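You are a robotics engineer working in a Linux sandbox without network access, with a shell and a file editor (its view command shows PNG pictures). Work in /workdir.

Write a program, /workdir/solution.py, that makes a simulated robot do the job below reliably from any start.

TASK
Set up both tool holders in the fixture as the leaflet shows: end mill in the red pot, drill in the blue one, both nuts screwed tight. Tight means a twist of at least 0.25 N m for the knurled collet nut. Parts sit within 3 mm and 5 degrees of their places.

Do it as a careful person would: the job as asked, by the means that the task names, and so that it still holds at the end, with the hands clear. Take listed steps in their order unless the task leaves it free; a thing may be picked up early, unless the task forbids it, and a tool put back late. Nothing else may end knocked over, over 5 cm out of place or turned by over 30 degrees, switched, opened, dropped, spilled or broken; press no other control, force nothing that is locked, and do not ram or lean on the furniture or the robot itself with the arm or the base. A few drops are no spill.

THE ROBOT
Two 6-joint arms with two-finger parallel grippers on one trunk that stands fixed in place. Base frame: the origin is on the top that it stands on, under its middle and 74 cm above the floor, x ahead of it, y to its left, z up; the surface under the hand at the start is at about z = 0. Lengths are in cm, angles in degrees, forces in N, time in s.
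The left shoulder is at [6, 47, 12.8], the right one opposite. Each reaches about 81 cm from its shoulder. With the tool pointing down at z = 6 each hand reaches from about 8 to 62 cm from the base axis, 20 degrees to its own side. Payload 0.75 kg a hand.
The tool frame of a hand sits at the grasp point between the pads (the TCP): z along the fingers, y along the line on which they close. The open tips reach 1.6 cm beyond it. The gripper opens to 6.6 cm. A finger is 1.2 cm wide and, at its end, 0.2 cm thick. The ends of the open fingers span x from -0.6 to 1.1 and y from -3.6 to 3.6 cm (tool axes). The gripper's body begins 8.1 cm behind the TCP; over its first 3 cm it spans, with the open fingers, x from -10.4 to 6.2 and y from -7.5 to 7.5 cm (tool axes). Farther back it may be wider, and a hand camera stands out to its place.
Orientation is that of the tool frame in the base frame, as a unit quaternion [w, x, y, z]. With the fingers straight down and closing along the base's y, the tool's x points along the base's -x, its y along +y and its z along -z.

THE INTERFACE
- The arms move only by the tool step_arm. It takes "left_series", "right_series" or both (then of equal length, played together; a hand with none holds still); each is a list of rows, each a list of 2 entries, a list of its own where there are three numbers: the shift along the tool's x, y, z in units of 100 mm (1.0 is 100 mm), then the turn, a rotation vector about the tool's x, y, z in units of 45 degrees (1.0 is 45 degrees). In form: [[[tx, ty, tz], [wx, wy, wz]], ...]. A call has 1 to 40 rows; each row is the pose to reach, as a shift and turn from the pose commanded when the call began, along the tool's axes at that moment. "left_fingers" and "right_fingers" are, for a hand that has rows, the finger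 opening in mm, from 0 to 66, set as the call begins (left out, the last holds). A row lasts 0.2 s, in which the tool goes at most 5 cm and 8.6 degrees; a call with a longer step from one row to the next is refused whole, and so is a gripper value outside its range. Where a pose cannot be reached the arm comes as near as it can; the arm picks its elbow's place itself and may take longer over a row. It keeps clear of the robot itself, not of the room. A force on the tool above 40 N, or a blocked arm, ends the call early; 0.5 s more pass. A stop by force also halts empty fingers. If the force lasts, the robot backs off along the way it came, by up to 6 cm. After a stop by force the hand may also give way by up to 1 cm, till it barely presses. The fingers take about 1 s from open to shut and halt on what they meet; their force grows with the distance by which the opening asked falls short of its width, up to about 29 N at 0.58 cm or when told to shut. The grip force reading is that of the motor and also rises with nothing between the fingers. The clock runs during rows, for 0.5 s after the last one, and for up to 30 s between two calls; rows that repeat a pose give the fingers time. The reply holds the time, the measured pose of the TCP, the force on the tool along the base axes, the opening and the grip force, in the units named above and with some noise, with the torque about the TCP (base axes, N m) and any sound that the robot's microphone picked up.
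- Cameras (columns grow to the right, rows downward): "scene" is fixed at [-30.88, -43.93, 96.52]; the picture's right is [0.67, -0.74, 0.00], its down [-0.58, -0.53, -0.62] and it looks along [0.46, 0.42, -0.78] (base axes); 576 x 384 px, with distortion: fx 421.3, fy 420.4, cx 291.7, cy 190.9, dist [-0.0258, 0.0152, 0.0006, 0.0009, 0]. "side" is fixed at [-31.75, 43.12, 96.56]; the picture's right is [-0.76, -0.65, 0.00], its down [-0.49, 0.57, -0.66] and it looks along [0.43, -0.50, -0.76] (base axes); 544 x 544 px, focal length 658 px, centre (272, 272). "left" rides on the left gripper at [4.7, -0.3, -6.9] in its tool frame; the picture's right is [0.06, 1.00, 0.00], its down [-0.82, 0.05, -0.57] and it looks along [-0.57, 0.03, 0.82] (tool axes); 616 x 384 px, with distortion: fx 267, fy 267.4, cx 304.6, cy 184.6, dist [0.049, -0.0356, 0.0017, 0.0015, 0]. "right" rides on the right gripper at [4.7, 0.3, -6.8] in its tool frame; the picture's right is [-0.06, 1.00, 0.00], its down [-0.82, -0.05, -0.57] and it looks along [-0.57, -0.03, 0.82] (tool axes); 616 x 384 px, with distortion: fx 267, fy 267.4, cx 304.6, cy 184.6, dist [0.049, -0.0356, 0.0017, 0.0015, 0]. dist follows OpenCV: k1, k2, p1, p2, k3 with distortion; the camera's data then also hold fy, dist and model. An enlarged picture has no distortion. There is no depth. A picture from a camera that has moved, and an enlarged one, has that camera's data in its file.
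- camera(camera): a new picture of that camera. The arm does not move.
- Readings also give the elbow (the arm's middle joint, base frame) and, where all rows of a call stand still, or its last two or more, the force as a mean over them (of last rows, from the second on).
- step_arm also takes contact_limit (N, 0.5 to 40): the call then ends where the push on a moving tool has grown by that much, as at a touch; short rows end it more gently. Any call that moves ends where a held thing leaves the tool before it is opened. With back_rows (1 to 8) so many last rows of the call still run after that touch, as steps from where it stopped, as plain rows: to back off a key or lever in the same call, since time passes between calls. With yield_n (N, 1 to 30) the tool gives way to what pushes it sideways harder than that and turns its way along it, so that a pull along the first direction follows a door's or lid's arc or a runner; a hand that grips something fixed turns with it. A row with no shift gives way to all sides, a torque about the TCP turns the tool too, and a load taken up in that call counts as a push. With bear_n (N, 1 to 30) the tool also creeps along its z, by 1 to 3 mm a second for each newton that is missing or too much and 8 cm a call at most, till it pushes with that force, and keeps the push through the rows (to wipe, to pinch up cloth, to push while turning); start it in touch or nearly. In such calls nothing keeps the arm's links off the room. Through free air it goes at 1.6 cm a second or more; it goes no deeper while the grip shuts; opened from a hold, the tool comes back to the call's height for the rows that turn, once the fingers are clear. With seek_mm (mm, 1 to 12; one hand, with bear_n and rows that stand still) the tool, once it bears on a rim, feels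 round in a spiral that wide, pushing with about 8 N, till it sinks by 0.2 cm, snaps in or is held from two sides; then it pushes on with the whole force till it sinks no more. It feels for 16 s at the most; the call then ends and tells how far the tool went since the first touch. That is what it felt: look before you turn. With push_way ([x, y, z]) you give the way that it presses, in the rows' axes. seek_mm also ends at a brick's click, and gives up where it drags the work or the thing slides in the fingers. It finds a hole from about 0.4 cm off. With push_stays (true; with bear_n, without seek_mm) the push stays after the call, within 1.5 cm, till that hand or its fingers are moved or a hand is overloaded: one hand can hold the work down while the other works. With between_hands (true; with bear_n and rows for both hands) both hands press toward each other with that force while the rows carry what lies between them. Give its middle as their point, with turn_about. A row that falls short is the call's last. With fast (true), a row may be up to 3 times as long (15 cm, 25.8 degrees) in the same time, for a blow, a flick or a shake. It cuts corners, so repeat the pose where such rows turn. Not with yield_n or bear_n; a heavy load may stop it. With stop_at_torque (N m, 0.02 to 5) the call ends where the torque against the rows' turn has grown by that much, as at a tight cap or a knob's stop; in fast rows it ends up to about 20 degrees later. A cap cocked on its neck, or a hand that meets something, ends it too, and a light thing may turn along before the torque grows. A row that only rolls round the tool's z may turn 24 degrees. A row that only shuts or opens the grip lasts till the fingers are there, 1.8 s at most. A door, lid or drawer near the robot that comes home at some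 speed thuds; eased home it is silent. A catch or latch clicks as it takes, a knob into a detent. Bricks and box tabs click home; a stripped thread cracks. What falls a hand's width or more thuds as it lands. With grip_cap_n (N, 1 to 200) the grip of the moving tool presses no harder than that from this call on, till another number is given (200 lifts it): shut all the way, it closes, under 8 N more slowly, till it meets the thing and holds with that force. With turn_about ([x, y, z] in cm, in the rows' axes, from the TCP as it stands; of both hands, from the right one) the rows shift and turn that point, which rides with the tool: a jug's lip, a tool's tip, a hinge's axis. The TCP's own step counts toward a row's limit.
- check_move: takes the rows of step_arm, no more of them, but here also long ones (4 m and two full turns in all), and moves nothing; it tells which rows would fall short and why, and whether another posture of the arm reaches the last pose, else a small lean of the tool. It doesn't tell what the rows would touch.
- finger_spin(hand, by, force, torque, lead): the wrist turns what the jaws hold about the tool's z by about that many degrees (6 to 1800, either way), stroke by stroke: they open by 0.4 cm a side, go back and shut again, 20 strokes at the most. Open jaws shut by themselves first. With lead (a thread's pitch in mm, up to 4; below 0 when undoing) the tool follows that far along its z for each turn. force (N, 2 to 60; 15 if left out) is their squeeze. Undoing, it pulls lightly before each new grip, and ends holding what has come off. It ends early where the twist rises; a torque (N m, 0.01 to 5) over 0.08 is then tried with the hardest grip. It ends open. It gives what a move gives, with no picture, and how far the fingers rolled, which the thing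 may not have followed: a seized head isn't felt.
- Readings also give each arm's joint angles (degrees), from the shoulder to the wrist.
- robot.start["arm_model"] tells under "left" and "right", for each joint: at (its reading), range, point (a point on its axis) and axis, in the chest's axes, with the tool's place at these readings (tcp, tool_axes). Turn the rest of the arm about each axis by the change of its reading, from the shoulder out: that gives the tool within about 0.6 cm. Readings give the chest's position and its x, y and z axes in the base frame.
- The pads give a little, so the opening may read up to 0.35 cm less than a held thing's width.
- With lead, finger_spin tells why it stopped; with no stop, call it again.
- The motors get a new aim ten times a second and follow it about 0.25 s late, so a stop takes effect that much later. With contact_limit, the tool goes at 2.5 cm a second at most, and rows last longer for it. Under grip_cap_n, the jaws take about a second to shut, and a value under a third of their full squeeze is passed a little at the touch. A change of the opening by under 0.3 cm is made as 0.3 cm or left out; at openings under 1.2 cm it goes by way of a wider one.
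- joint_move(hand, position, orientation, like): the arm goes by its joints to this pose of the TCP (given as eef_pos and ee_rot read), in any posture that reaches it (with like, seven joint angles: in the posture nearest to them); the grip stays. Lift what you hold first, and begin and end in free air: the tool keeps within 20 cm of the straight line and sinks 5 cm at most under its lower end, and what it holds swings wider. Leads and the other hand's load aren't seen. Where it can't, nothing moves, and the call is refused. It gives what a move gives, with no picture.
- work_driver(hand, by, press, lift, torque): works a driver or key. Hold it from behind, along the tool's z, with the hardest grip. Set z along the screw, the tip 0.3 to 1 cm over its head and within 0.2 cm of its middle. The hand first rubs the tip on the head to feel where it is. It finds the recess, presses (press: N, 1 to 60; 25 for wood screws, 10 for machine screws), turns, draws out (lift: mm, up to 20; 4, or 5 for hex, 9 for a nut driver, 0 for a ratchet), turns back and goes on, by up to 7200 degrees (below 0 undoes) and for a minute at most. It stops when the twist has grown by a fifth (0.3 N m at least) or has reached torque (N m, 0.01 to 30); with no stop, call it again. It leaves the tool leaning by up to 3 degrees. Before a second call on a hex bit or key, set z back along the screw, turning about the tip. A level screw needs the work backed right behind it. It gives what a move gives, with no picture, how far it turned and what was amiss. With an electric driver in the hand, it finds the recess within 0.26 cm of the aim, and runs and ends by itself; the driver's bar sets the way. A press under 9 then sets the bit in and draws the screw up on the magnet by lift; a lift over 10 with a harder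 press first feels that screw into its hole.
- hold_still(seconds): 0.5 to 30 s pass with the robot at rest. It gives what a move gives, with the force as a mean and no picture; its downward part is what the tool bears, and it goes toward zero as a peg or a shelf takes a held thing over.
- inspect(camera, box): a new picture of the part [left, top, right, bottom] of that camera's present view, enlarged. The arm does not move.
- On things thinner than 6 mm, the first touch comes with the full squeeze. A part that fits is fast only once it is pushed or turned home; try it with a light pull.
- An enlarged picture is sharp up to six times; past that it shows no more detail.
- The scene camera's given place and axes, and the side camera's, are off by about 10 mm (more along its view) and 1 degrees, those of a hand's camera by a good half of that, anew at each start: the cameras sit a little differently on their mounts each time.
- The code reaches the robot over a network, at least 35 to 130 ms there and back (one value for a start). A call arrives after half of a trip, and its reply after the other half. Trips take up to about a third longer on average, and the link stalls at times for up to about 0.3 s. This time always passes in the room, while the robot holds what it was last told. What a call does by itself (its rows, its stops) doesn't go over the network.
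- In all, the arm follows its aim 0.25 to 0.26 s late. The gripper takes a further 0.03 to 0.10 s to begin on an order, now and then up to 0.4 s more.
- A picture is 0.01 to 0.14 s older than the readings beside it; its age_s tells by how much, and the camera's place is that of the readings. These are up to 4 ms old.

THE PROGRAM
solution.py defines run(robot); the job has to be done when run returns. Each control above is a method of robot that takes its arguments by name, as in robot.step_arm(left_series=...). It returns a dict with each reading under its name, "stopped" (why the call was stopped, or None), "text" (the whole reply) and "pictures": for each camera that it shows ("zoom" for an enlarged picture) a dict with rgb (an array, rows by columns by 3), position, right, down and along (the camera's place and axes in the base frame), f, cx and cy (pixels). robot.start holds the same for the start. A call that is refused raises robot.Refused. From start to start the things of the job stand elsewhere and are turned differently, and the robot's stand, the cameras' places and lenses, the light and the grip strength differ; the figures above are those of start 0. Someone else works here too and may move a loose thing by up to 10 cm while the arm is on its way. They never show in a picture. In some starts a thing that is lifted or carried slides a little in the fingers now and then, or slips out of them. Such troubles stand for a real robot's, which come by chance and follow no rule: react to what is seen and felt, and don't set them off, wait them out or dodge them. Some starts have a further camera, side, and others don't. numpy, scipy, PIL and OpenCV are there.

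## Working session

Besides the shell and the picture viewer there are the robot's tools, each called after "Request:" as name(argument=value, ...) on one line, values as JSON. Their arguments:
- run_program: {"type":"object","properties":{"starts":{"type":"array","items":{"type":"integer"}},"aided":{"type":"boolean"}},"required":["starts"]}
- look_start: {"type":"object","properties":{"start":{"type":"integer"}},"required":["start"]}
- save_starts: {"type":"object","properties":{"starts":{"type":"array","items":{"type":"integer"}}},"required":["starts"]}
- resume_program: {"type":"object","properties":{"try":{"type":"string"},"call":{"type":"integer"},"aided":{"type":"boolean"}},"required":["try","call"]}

Start 0 reads:
time: 0.0
left_eef_pos: [39.74, 47.05, 25.52]
left_ee_rot: [-0.01, 0.0, 1.0, -0.001]
left_ft_force: [-0.3, 0.0, -0.3]
left_moment: [-0.04, -0.05, 0.02]
left_grip_width: 6.61
left_grasp_force: 0.1
left_joint angles: [-0.1, -3.2, 0.0, 88.7, 0.1, 95.7, -0.2]
left_elbow: [10.31, 47.0, 43.12]
right_eef_pos: [30.2, -46.35, 26.31]
right_ee_rot: [-0.003, 0.0, 1.0, 0.001]
right_ft_force: [0.6, 0.3, 0.9]
right_moment: [-0.04, -0.02, -0.01]
right_grip_width: 6.61
right_grasp_force: 0.0
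right_joint angles: [1.4, -21.6, 0.0, 105.1, 0.1, 96.8, 1.4]
right_elbow: [0.5, -47.09, 42.89]
chest position: [0.01, 0.0, 12.8]
chest axes: [[1.0, 0.0, 0.0], [0.0, 1.0, 0.0], [0.0, 0.0, 1.0]]
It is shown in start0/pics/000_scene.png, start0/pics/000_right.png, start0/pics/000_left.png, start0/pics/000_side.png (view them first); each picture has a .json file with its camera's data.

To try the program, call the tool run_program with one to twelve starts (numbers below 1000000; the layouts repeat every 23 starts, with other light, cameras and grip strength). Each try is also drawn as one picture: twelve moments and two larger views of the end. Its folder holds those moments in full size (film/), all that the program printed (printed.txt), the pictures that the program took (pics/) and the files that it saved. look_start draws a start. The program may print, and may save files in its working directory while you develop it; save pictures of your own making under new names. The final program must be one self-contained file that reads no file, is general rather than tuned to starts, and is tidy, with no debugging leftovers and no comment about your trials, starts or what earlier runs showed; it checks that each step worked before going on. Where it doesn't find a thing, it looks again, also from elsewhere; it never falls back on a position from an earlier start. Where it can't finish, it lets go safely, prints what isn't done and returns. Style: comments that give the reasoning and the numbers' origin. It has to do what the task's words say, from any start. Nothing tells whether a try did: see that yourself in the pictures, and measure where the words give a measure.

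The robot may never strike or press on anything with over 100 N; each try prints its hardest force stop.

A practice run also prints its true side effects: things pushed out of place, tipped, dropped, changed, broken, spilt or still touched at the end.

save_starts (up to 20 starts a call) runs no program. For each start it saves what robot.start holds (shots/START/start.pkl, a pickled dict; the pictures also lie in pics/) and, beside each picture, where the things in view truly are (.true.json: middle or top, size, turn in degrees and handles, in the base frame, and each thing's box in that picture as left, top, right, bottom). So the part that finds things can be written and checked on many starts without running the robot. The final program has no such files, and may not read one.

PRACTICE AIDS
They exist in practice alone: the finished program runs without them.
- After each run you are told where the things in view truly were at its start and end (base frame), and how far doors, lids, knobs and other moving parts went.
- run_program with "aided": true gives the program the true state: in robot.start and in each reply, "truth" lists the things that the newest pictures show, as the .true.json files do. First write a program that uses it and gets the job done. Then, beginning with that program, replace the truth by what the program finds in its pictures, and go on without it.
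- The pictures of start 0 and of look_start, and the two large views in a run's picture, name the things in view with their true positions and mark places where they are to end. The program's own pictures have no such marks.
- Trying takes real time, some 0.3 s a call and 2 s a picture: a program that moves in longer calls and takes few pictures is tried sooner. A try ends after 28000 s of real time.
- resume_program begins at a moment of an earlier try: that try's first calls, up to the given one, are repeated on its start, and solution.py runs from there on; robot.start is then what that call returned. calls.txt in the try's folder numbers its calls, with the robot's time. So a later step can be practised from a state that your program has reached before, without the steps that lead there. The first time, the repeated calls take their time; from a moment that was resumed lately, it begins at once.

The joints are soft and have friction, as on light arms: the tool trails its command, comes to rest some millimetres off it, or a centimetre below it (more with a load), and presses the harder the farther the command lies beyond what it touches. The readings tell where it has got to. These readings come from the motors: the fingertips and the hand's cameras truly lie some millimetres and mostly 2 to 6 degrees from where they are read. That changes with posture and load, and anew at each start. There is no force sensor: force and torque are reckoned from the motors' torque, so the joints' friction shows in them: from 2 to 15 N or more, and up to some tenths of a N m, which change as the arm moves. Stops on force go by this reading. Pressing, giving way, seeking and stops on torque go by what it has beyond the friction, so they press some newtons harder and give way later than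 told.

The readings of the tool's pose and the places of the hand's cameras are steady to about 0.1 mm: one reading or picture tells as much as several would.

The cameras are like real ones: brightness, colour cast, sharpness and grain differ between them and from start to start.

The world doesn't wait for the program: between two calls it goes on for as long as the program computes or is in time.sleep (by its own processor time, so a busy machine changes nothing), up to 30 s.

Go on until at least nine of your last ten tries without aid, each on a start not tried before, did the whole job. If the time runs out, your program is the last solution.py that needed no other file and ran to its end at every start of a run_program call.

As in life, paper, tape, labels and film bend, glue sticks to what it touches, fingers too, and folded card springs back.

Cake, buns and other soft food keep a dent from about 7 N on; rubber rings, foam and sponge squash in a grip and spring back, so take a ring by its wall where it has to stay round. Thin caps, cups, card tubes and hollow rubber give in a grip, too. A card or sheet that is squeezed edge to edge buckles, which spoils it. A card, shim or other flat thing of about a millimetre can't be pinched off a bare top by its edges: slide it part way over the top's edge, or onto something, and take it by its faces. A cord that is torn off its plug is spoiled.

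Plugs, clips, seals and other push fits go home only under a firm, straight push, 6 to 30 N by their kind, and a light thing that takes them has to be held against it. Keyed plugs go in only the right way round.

```bash
cd /workdir; ls -laR . | head -60; for f in start0/pics/*.json; do echo $f; cat $f; echo; done; nproc; free -g; python3 -c "import sys, cv2, scipy, numpy; print(sys.version, cv2.__version__, scipy.__version__, numpy.__version__)"
```

```text
.:
total 16
drwxr-xr-x  4 agent agent 4096 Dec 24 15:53 .
drwxr-xr-x 22 root  root  4096 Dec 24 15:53 ..
drwxr-xr-x  2 agent agent 4096 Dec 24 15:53 pics
drwxr-xr-x  3 agent agent 4096 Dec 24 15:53 start0

./pics:
total 8
drwxr-xr-x 2 agent agent 4096 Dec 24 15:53 .
drwxr-xr-x 4 agent agent 4096 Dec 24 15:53 ..

./start0:
total 12
drwxr-xr-x 3 agent agent 4096 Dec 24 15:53 .
drwxr-xr-x 4 agent agent 4096 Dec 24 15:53 ..
drwxr-xr-x 2 agent agent 4096 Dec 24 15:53 pics

./start0/pics:
total 1340
drwxr-xr-x 2 agent agent   4096 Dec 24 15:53 .
drwxr-xr-x 3 agent agent   4096 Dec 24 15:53 ..
-rw-r--r-- 1 agent agent    272 Jan  1  1970 000_left.json
-rw-r--r-- 1 agent agent 284343 Jan  1  1970 000_left.png
-rw-r--r-- 1 agent agent    272 Jan  1  1970 000_right.json
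-rw-r--r-- 1 agent agent 288519 Jan  1  1970 000_right.png
-rw-r--r-- 1 agent agent    272 Jan  1  1970 000_scene.json
-rw-r--r-- 1 agent agent 300224 Jan  1  1970 000_scene.png
-rw-r--r-- 1 agent agent    196 Jan  1  1970 000_side.json
-rw-r--r-- 1 agent agent 466485 Jan  1  1970 000_side.png
start0/pics/000_left.json
{"position": [35.25, 46.76, 32.44], "right": [-0.0587, 0.9983, -0.0001], "down": [0.8275, 0.0488, 0.5593], "along": [0.5583, 0.0328, -0.829], "f": 267.0, "cx": 304.6, "cy": 184.6, "fy": 267.4, "dist": [0.049, -0.0356, 0.0017, 0.0015, 0], "model": "radial", "age_s": 0.049}
start0/pics/000_right.json
{"position": [25.52, -46.1, 33.18], "right": [0.0612, 0.9982, 0.0019], "down": [0.8199, -0.0513, 0.5703], "along": [0.5693, -0.0334, -0.8215], "f": 267.0, "cx": 304.6, "cy": 184.6, "fy": 267.4, "dist": [0.049, -0.0356, 0.0017, 0.0015, 0], "model": "radial", "age_s": 0.02}
start0/pics/000_scene.json
{"position": [-30.88, -43.93, 96.52], "right": [0.6739, -0.7388, 0.0], "down": [-0.5778, -0.527, -0.6232], "along": [0.4604, 0.42, -0.7821], "f": 421.3, "cx": 291.7, "cy": 190.9, "fy": 420.4, "dist": [-0.0258, 0.0152, 0.0006, 0.0009, 0], "model": "radial", "age_s": 0.038}
start0/pics/000_side.json
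{"position": [-31.75, 43.12, 96.56], "right": [-0.7601, -0.6498, 0.0], "down": [-0.4906, 0.5739, -0.6557], "along": [0.4261, -0.4984, -0.755], "f": 657.9, "cx": 272.0, "cy": 272.0, "age_s": 0.031}
2
               total        used        free      shared  buff/cache   available
Mem:               3           0           3           0           0           3
Swap:              0           0           0
3.13.15 (main, Aug  5 2026, 12:25:43) [GCC 15.3.0] 4.12.0 1.16.1 2.3.5
```

View /workdir/start0/pics/000_scene.png

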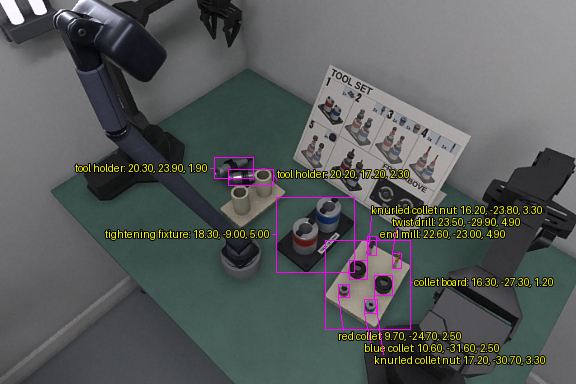

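View /workdir/start0/pics/000_side.png

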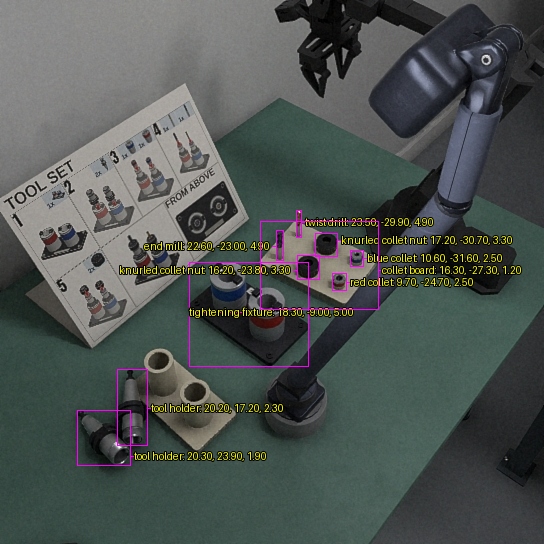

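View /workdir/start0/pics/000_right.png

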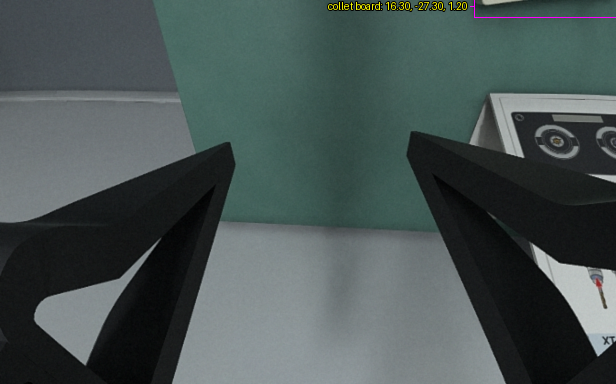

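View /workdir/start0/pics/000_left.png

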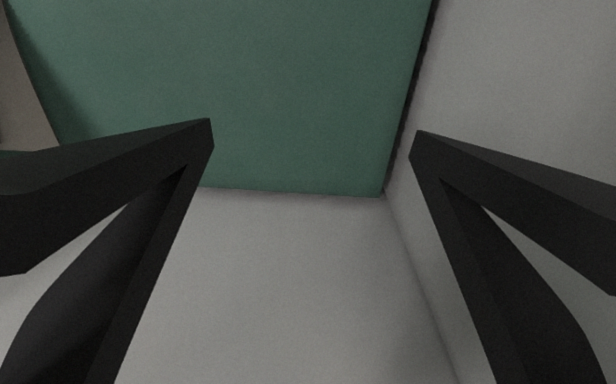

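Request:
save_starts(starts=[0,1,2,3,4,5,6,7,8,9,10,11,12,13,14,15,16,17,18,19])

```text
shots/0: start.pkl, pics/000_scene.true.json, pics/000_right.true.json, pics/000_left.true.json, pics/000_side.true.json
shots/1: start.pkl, pics/000_scene.true.json, pics/000_right.true.json, pics/000_left.true.json, pics/000_side.true.json
shots/2: start.pkl, pics/000_scene.true.json, pics/000_right.true.json, pics/000_left.true.json, pics/000_side.true.json
shots/3: start.pkl, pics/000_scene.true.json, pics/000_right.true.json, pics/000_left.true.json, pics/000_side.true.json
shots/4: start.pkl, pics/000_scene.true.json, pics/000_right.true.json, pics/000_left.true.json, pics/000_side.true.json
shots/5: start.pkl, pics/000_scene.true.json, pics/000_right.true.json, pics/000_left.true.json, pics/000_side.true.json
shots/6: start.pkl, pics/000_scene.true.json, pics/000_right.true.json, pics/000_left.true.json, pics/000_side.true.json
shots/7: start.pkl, pics/000_scene.true.json, pics/000_right.true.json, pics/000_left.true.json, pics/000_side.true.json
shots/8: start.pkl, pics/000_scene.true.json, pics/000_right.true.json, pics/000_left.true.json, pics/000_side.true.json
shots/9: start.pkl, pics/000_scene.true.json, pics/000_right.true.json, pics/000_left.true.json, pics/000_side.true.json
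shots/10: start.pkl, pics/000_scene.true.json, pics/000_right.true.json, pics/000_left.true.json, pics/000_side.true.json
shots/11: start.pkl, pics/000_scene.true.json, pics/000_right.true.json, pics/000_left.true.json, pics/000_side.true.json
shots/12: start.pkl, pics/000_scene.true.json, pics/000_right.true.json, pics/000_left.true.json, pics/000_side.true.json
shots/13: start.pkl, pics/000_scene.true.json, pics/000_right.true.json, pics/000_left.true.json, pics/000_side.true.json
shots/14: start.pkl, pics/000_scene.true.json, pics/000_right.true.json, pics/000_left.true.json, pics/000_side.true.json
shots/15: start.pkl, pics/000_scene.true.json, pics/000_right.true.json, pics/000_left.true.json, pics/000_side.true.json
shots/16: start.pkl, pics/000_scene.true.json, pics/000_right.true.json, pics/000_left.true.json, pics/000_side.true.json
shots/17: start.pkl, pics/000_scene.true.json, pics/000_right.true.json, pics/000_left.true.json, pics/000_side.true.json
shots/18: start.pkl, pics/000_scene.true.json, pics/000_right.true.json, pics/000_left.true.json, pics/000_side.true.json
shots/19: start.pkl, pics/000_scene.true.json, pics/000_right.true.json, pics/000_left.true.json, pics/000_side.true.json
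```

```bash
cd /workdir; cat > solution.py <<'E'
import numpy as np, pickle
def run(robot):
    s=robot.start
    for k,v in s.items():
        if k!='pictures': print(k,':',v)
    print([a for a in dir(robot) if not a.startswith('__')])
    for cam,box in [('side',[0,80,260,350]),('side',[0,150,130,280]),('side',[80,100,210,230]),('side',[30,230,160,360]),('side',[130,160,260,290]),('scene',[290,60,480,240]),('side',[60,330,260,480]),('side',[180,200,390,370]),('side',[250,200,390,320])]:
        r=robot.inspect(camera=cam,box=box)
        print(r['text'])
        print({k:(v if k!='rgb' else v.shape) for k,v in r['pictures']['zoom'].items()})
E
```

```text
(no output)
```

Request:
run_program(starts=[0], aided=true)

```text
start 0: the program ran to its end; ended at 1 s after 9 calls; force stops 0; side effects: none; picture: runs/002_start0/film.png
truly, at the start (base frame, cm): tightening fixture middle [18.3, -9.0, 5.0], turned 0.0 degrees; tool holder middle [20.2, 17.2, 2.3], turned -130.0 degrees; red collet middle [9.7, -24.7, 2.5], turned -82.0 degrees; end mill middle [22.6, -23.0, 4.9], turned -82.0 degrees; tool holder middle [20.3, 23.9, 1.9], turned -6.0 degrees; blue collet middle [10.6, -31.6, 2.5], turned -82.0 degrees; twist drill middle [23.5, -29.9, 4.9], turned -82.0 degrees; knurled collet nut middle [16.2, -23.8, 3.3], turned -82.0 degrees; knurled collet nut middle [17.2, -30.7, 3.3], turned -82.0 degrees; collet board middle [16.3, -27.3, 1.2], turned -82.0 degrees
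truly, at the end (base frame, cm): tightening fixture middle [18.3, -9.0, 5.0], turned 0.0 degrees; tool holder middle [20.2, 17.2, 2.3], turned -130.0 degrees; red collet middle [9.7, -24.7, 2.5], turned -82.0 degrees; end mill middle [22.6, -23.0, 4.9], turned -82.0 degrees; tool holder middle [20.3, 23.9, 1.9], turned -6.0 degrees; blue collet middle [10.6, -31.6, 2.5], turned -82.0 degrees; twist drill middle [23.5, -29.9, 4.9], turned -82.0 degrees; knurled collet nut middle [16.2, -23.8, 3.3], turned -82.0 degrees; knurled collet nut middle [17.2, -30.7, 3.3], turned -82.0 degrees; collet board middle [16.3, -27.3, 1.2], turned -82.0 degrees
 'f': 1325.5, 'cx': 548.0, 'cy': 386.8, 'age_s': 0.021, 'rgb': (544, 544, 3)}
4.18 times; it has an f, cx and cy of its own
{'position': array([-31.75,  43.12,  96.56]), 'right': array([-0.7601, -0.6498,  0.    ]), 'down': array([-0.4906,  0.5739, -0.6557]), 'along': array([ 0.4261, -0.4984, -0.755 ]), 'f': 2753.1, 'cx': 1138.2, 'cy': 510.5, 'age_s': 0.025, 'rgb': (544, 544, 3)}
4.18 times; it has an f, cx and cy of its own
{'position': array([-31.75,  43.12,  96.56]), 'right': array([-0.7601, -0.6498,  0.    ]), 'down': array([-0.4906,  0.5739, -0.6557]), 'along': array([ 0.4261, -0.4984, -0.755 ]), 'f': 2753.1, 'cx': 803.4, 'cy': 719.8, 'age_s': 0.029, 'rgb': (544, 544, 3)}
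4.18 times; it has an f, cx and cy of its own
{'position': array([-31.75,  43.12,  96.56]), 'right': array([-0.7601, -0.6498,  0.    ]), 'down': array([-0.4906,  0.5739, -0.6557]), 'along': array([ 0.4261, -0.4984, -0.755 ]), 'f': 2753.1, 'cx': 1012.7, 'cy': 175.8, 'age_s': 0.029, 'rgb': (544, 544, 3)}
4.18 times; it has an f, cx and cy of its own
{'position': array([-31.75,  43.12,  96.56]), 'right': array([-0.7601, -0.6498,  0.    ]), 'down': array([-0.4906,  0.5739, -0.6557]), 'along': array([ 0.4261, -0.4984, -0.755 ]), 'f': 2753.1, 'cx': 594.2, 'cy': 468.7, 'age_s': 0.043, 'rgb': (544, 544, 3)}
2.12 times; it has an f, cx and cy of its own
{'position': array([-30.88, -43.93,  96.52]), 'right': array([ 0.6739, -0.7388,  0.    ]), 'down': array([-0.5778, -0.527 , -0.6232]), 'along': array([ 0.4604,  0.42  , -0.7821]), 'f': 892.0, 'cx': 89.3, 'cy': 279.3, 'age_s': 0.031, 'rgb': (384, 576, 3)}
2.72 times; it has an f, cx and cy of its own
{'position': array([-31.75,  43.12,  96.56]), 'right': array([-0.7601, -0.6498,  0.    ]), 'down': array([-0.4906,  0.5739, -0.6557]), 'along': array([ 0.4261, -0.4984, -0.755 ]), 'f': 1789.5, 'cx': 576.6, 'cy': -89.8, 'age_s': 0.027, 'rgb': (544, 544, 3)}
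2.59 times; it has an f, cx and cy of its own
{'position': array([-31.75,  43.12,  96.56]), 'right': array([-0.7601, -0.6498,  0.    ]), 'down': array([-0.4906,  0.5739, -0.6557]), 'along': array([ 0.4261, -0.4984, -0.755 ]), 'f': 1704.3, 'cx': 238.3, 'cy': 238.3, 'age_s': 0.05, 'rgb': (544, 544, 3)}
3.89 times; it has an f, cx and cy of its own
{'position': array([-31.75,  43.12,  96.56]), 'right': array([-0.7601, -0.6498,  0.    ]), 'down': array([-0.4906,  0.5739, -0.6557]), 'along': array([ 0.4261, -0.4984, -0.755 ]), 'f': 2556.4, 'cx': 85.5, 'cy': 318.6, 'age_s': 0.021, 'rgb': (544, 544, 3)}
```

```bash
cd /workdir; ls -R runs/002_start0 shots/0; cat runs/002_start0/printed.txt | head -60; cat runs/002_start0/calls.txt; cat shots/0/pics/000_side.true.json
```

```text
runs/002_start0:
calls.txt
film
film.png
pics
printed.txt
solution.py

runs/002_start0/film:
00_0s.png
01_0s.png
02_0s.png
03_0s.png
04_0s.png
05_0s.png
06_1s.png
07_1s.png
08_1s.png
09_1s.png
10_1s.png
11_1s.png

runs/002_start0/pics:
000_left.json
000_left.png
000_right.json
000_right.png
000_scene.json
000_scene.png
000_side.json
000_side.png
001_zoom.json
001_zoom.png
002_zoom.json
002_zoom.png
003_zoom.json
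003_zoom.png
004_zoom.json
004_zoom.png
005_zoom.json
005_zoom.png
006_zoom.json
006_zoom.png
007_zoom.json
007_zoom.png
008_zoom.json
008_zoom.png
009_zoom.json
009_zoom.png

shots/0:
pics
start.pkl

shots/0/pics:
000_left.json
000_left.png
000_left.true.json
000_right.json
000_right.png
000_right.true.json
000_scene.json
000_scene.png
000_scene.true.json
000_side.json
000_side.png
000_side.true.json
stopped : None
text : time: 0.0
left_eef_pos: [39.74, 47.05, 25.52]
left_ee_rot: [-0.01, 0.0, 1.0, -0.001]
left_ft_force: [-0.3, 0.0, -0.3]
left_moment: [-0.04, -0.05, 0.02]
left_grip_width: 6.61
left_grasp_force: 0.1
left_joint angles: [-0.1, -3.2, 0.0, 88.7, 0.1, 95.7, -0.2]
left_elbow: [10.31, 47.0, 43.12]
right_eef_pos: [30.2, -46.35, 26.31]
right_ee_rot: [-0.003, 0.0, 1.0, 0.001]
right_ft_force: [0.6, 0.3, 0.9]
right_moment: [-0.04, -0.02, -0.01]
right_grip_width: 6.61
right_grasp_force: 0.0
right_joint angles: [1.4, -21.6, 0.0, 105.1, 0.1, 96.8, 1.4]
right_elbow: [0.5, -47.09, 42.89]
chest position: [0.01, 0.0, 12.8]
chest axes: [[1.0, 0.0, 0.0], [0.0, 1.0, 0.0], [0.0, 0.0, 1.0]]
time : 0.0
left_eef_pos : [39.74, 47.05, 25.52]
left_ee_rot : [-0.01, 0.0, 1.0, -0.001]
left_ft_force : [-0.3, 0.0, -0.3]
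left_moment : [-0.04, -0.05, 0.02]
left_grip_width : 6.61
left_grasp_force : 0.1
left_joint angles : [-0.1, -3.2, 0.0, 88.7, 0.1, 95.7, -0.2]
left_elbow : [10.31, 47.0, 43.12]
right_eef_pos : [30.2, -46.35, 26.31]
right_ee_rot : [-0.003, 0.0, 1.0, 0.001]
right_ft_force : [0.6, 0.3, 0.9]
right_moment : [-0.04, -0.02, -0.01]
right_grip_width : 6.61
right_grasp_force : 0.0
right_joint angles : [1.4, -21.6, 0.0, 105.1, 0.1, 96.8, 1.4]
right_elbow : [0.5, -47.09, 42.89]
chest position : [0.01, 0.0, 12.8]
chest axes : [[1.0, 0.0, 0.0], [0.0, 1.0, 0.0], [0.0, 0.0, 1.0]]
truth : [{'name': 'tightening fixture', 'centre': [18.3, -9.0, 5.0], 'size': [20.0, 11.0, 10.0], 'yaw': 0.0, 'tilt': 0, 'foot_top_z': [0.0, 10.0]}, {'name': 'tool holder', 'centre': [20.2, 17.2, 2.3], 'size': [4.3, 4.6, 12.9], 'yaw': -130.0, 'tilt': 90, 'foot_top_z': [-0.7, 5.3]}, {'name': 'red collet', 'centre': [9.7, -24.7, 2.5], 'size': [2.4, 2.4, 3.4], 'yaw': -82.0, 'tilt': 0, 'foot_top_z': [0.8, 4.2]}, {'name': 'end mill', 'centre': [22.6, -23.0, 4.9], 'size': [1.2, 1.2, 8.3], 'yaw': -82.0, 'tilt': 0, 'foot_top_z': [0.8, 9.1]}, {'name': 'tool holder', 'centre': [20.3, 23.9, 1.9], 'size': [4.3, 4.6, 12.9], 'yaw': -6.0, 'tilt': 77, 'foot_top_z': [-1.6, 5.5]}, {'name': 'blue collet', 'centre': [10.6, -31.6, 2.5], 'size': [2.4, 2.4, 3.4], 'yaw': -82.0, 'tilt': 0, 'foot_top_z': [0.8, 4.2]}, {'name': 'twist drill', 'centre': [23.5, -29.9, 4.9], 'size': [0.8, 0.8, 8.2], 'yaw': -82.0, 'tilt': 0, 'foot_top_z': [0.8, 9.0]}, {'name': 'knurled collet nut', 'centre': [16.2, -23.8, 3.3], 'size': [4.1, 4.1, 2.4], 'yaw': -82.0, 'tilt': 0, 'foot_top_z': [2.1, 4.5]}, {'name': 'knurled collet nut', 'centre': [17.2, -30.7, 3.3], 'size': [4.1, 4.1, 2.4], 'yaw': -82.0, 'tilt': 0, 'foot_top_z': [2.1, 4.5]}, {'name': 'collet board',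 'centre': [16.3, -27.3, 1.2], 'size': [13.5, 19.0, 2.4], 'yaw': -82.0, 'tilt': 0, 'foot_top_z': [0.0, 2.5]}]
arm_model : {'left': {'at': [-0.14, -3.24, 0.0, 88.67, 0.07, 95.72, -0.19], 'range': [[-175.0, 175.0], [-104.0, 70.0], [0.0, 0.0], [2.0, 178.0], [-175.0, 175.0], [-105.0, 126.0], [-175.0, 175.0]], 'point': [[6.0, 47.0, -4.8], [6.0, 47.0, 0.0], [6.0, 47.0, 0.0], [10.25, 47.01, 30.29], [30.19, 47.06, 31.89], [40.16, 47.09, 32.68], [39.95, 47.07, 22.21]], 'axis': [[0.0, 0.0, -1.0], [-0.0025, 1.0, 0.0], [0.0, 0.0, 0.0], [-0.0025, 1.0, 0.0], [-0.9968, -0.0025, -0.0797], [-0.0024, 1.0, -0.0011], [0.0201, 0.0012, 0.9998]], 'slides': [False, False, False, False, False, False, False], 'tcp': [39.76, 47.06, 12.71], 'tool_axes': [[-0.9998, 0.0001, 0.0193], [0.0001, 1.0, -0.0012], [-0.0193, -0.0012, -0.9998]]}, 'right': {'at': [1.43, -21.57, 0.0, 105.09, 0.13, 96.85, 1.44], 'range': [[-175.0, 175.0], [-104.0, 70.0], [0.0, 0.0], [2.0, 178.0], [-175.0, 175.0], [-105.0, 126.0], [-175.0, 175.0]], 'point': [[6.0, -47.0, -4.8], [6.0, -47.0, 0.0], [6.0, -47.0, 0.0], [0.51, -47.14, 30.09], [20.38, -46.64, 32.35], [30.31, -46.39, 33.48], [30.24, -46.37, 23.01]], 'axis': [[0.0, 0.0, 1.0], [-0.025, 0.9997, 0.0], [0.0, 0.0, 0.0], [-0.025, 0.9997, 0.0], [0.9933, 0.0248, 0.1129], [-0.0252, 0.9997, 0.0023], [-0.0064, 0.0021, -1.0]], 'slides': [False, False, False, False, False, False, False], 'tcp': [30.19, -46.35, 13.51], 'tool_axes': [[-1.0, 0.0006, 0.0056], [0.0006, 1.0, 0.0021], [-0.0056, 0.0021, -1.0]]}}
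['Refused', '_answer', '_n', 'start']
2.01 times; it has an f, cx and cy of its own
{'position': array([-31.75,  43.12,  96.56]), 'right': array([-0.7601, -0.6498,  0.    ]), 'down': array([-0.4906,  0.5739, -0.6557]), 'along': array([ 0.4261, -0.4984, -0.755 ]), 'f': 1325.5, 'cx': 548.0, 'cy': 386.8, 'age_s': 0.021, 'rgb': (544, 544, 3)}
4.18 times; it has an f, cx and cy of its own
{'position': array([-31.75,  43.12,  96.56]), 'right': array([-0.7601, -0.6498,  0.    ]), 'down': array([-0.4906,  0.5739, -0.6557]), 'along': array([ 0.4261, -0.4984, -0.755 ]), 'f': 2753.1, 'cx': 1138.2, 'cy': 510.5, 'age_s': 0.025, 'rgb': (544, 544, 3)}
4.18 times; it has an f, cx and cy of its own
{'position': array([-31.75,  43.12,  96.56]), 'right': array([-0.7601, -0.6498,  0.    ]), 'down': array([-0.4906,  0.5739, -0.6557]), 'along': array([ 0.4261, -0.4984, -0.755 ]), 'f': 2753.1, 'cx': 803.4, 'cy': 719.8, 'age_s': 0.029, 'rgb': (544, 544, 3)}
4.18 times; it has an f, cx and cy of its own
{'position': array([-31.75,  43.12,  96.56]), 'right': array([-0.7601, -0.6498,  0.    ]), 'down': array([-0.4906,  0.5739, -0.6557]), 'along': array([ 0.4261, -0.4984, -0.755 ]), 'f': 2753.1, 'cx': 1012.7, 'cy': 175.8, 'age_s': 0.029, 'rgb': (544, 544, 3)}
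4.18 times; it has an f, cx and cy of its own
{'position': array([-31.75,  43.12,  96.56]), 'right': array([-0.7601, -0.6498,  0.    ]), 'down': array([-0.4906,  0.5739, -0.6557]), 'along': array([ 0.4261, -0.4984, -0.755 ]), 'f': 2753.1, 'cx': 594.2, 'cy': 468.7, 'age_s': 0.043, 'rgb': (544, 544, 3)}
2.12 times; it has an f, cx and cy of its own
{'position': array([-30.88, -43.93,  96.52]), 'right': array([ 0.6739, -0.7388,  0.    ]), 'down': array([-0.5778, -0.527 , -0.6232]), 'along': array([ 0.4604,  0.42  , -0.7821]), 'f': 892.0, 'cx': 89.3, 'cy': 279.3, 'age_s': 0.031, 'rgb': (384, 576, 3)}
2.72 times; it has an f, cx and cy of its own
{'position': array([-31.75,  43.12,  96.56]), 'right': array([-0.7601, -0.6498,  0.    ]), 'down': array([-0.4906,  0.5739, -0.6557]), 'along': array([ 0.4261, -0.4984, -0.755 ]), 'f': 1789.5, 'cx': 576.6, 'cy': -89.8, 'age_s': 0.027, 'rgb': (544, 544, 3)}
2.59 times; it has an f, cx and cy of its own
{'position': array([-31.75,  43.12,  96.56]), 'right': array([-0.7601, -0.6498,  0.    ]), 'down': array([-0.4906,  0.5739, -0.6557]), 'along': array([ 0.4261, -0.4984, -0.755 ]), 'f': 1704.3, 'cx': 238.3, 'cy': 238.3, 'age_s': 0.05, 'rgb': (544, 544, 3)}
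3.89 times; it has an f, cx and cy of its own
{'position': array([-31.75,  43.12,  96.56]), 'right': array([-0.7601, -0.6498,  0.    ]), 'down': array([-0.4906,  0.5739, -0.6557]), 'along': array([ 0.4261, -0.4984, -0.755 ]), 'f': 2556.4, 'cx': 85.5, 'cy': 318.6, 'age_s': 0.021, 'rgb': (544, 544, 3)}
1 0.1 s inspect
2 0.2 s inspect
3 0.2 s inspect
4 0.3 s inspect
5 0.4 s inspect
6 0.5 s inspect
7 0.6 s inspect
8 0.7 s inspect
9 0.7 s inspect
{"time_s": 0.0, "things": [{"name": "tightening fixture", "centre": [18.3, -9.0, 5.0], "size": [20.0, 11.0, 10.0], "yaw": 0.0, "tilt": 0, "foot_top_z": [0.0, 10.0], "box": [189, 262, 308, 366]}, {"name": "tool holder", "centre": [20.2, 17.2, 2.3], "size": [4.3, 4.6, 12.9], "yaw": -130.0, "tilt": 90, "foot_top_z": [-0.7, 5.3], "box": [117, 369, 147, 445]}, {"name": "red collet", "centre": [9.7, -24.7, 2.5], "size": [2.4, 2.4, 3.4], "yaw": -82.0, "tilt": 0, "foot_top_z": [0.8, 4.2], "box": [332, 273, 346, 290]}, {"name": "end mill", "centre": [22.6, -23.0, 4.9], "size": [1.2, 1.2, 8.3], "yaw": -82.0, "tilt": 0, "foot_top_z": [0.8, 9.1], "box": [276, 230, 283, 260]}, {"name": "tool holder", "centre": [20.3, 23.9, 1.9], "size": [4.3, 4.6, 12.9], "yaw": -6.0, "tilt": 77, "foot_top_z": [-1.6, 5.5], "box": [77, 410, 130, 465]}, {"name": "blue collet", "centre": [10.6, -31.6, 2.5], "size": [2.4, 2.4, 3.4], "yaw": -82.0, "tilt": 0, "foot_top_z": [0.8, 4.2], "box": [350, 250, 363, 266]}, {"name": "twist drill", "centre": [23.5, -29.9, 4.9], "size": [0.8, 0.8, 8.2], "yaw": -82.0, "tilt": 0, "foot_top_z": [0.8, 9.0], "box": [296, 210, 301, 237]}, {"name": "knurled collet nut", "centre": [16.2, -23.8, 3.3], "size": [4.1, 4.1, 2.4], "yaw": -82.0, "tilt": 0, "foot_top_z": [2.1, 4.5], "box": [297, 255, 319, 279]}, {"name": "knurled collet nut", "centre":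 [17.2, -30.7, 3.3], "size": [4.1, 4.1, 2.4], "yaw": -82.0, "tilt": 0, "foot_top_z": [2.1, 4.5], "box": [315, 233, 337, 256]}, {"name": "collet board", "centre": [16.3, -27.3, 1.2], "size": [13.5, 19.0, 2.4], "yaw": -82.0, "tilt": 0, "foot_top_z": [0.0, 2.5], "box": [260, 221, 378, 309]}]}
```

View /workdir/runs/002_start0/pics/001_zoom.png

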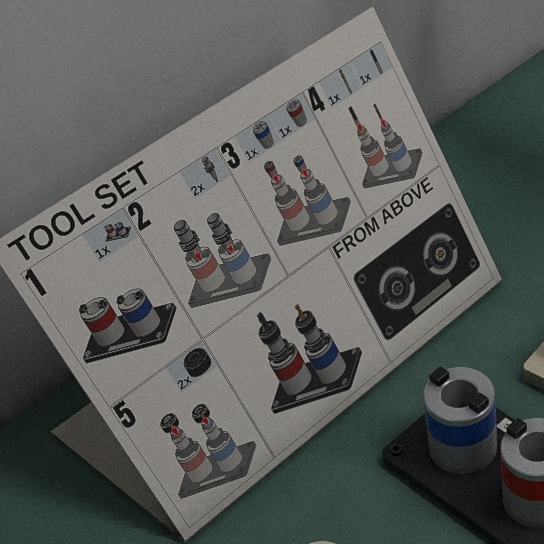

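```bash
cd /workdir; mkdir -p v; cat > mont.py <<'E'
import sys, cv2, numpy as np
def mont(files,out,cols=2,scale=1.0,labels=True):
    ims=[cv2.imread(f) if isinstance(f,str) else f for f in files]
    ims=[cv2.resize(i,None,fx=scale,fy=scale,interpolation=cv2.INTER_CUBIC if scale>1 else cv2.INTER_AREA) for i in ims]
    h=max(i.shape[0] for i in ims); w=max(i.shape[1] for i in ims)
    rows=(len(ims)+cols-1)//cols
    M=np.zeros((rows*h,cols*w,3),np.uint8)
    for k,i in enumerate(ims):
        r,c=divmod(k,cols); M[r*h:r*h+i.shape[0],c*w:c*w+i.shape[1]]=i
        if labels and isinstance(files[k],str):
            p=files[k].split('/'); cv2.putText(M,p[-3][-10:]+' '+p[-1][:-4] if len(p)>2 else p[-1],(c*w+3,r*h+12),0,0.42,(0,255,255),1)
    cv2.imwrite(out,M)
if __name__=='__main__':
    mont(sys.argv[4:],sys.argv[1],int(sys.argv[2]),float(sys.argv[3]))
E
python3 mont.py v/a.png 2 1.3 runs/002_start0/pics/00[2345]_zoom.png; python3 mont.py v/b.png 2 1.3 runs/002_start0/pics/00[6789]_zoom.png
```

```text
(no output)
```

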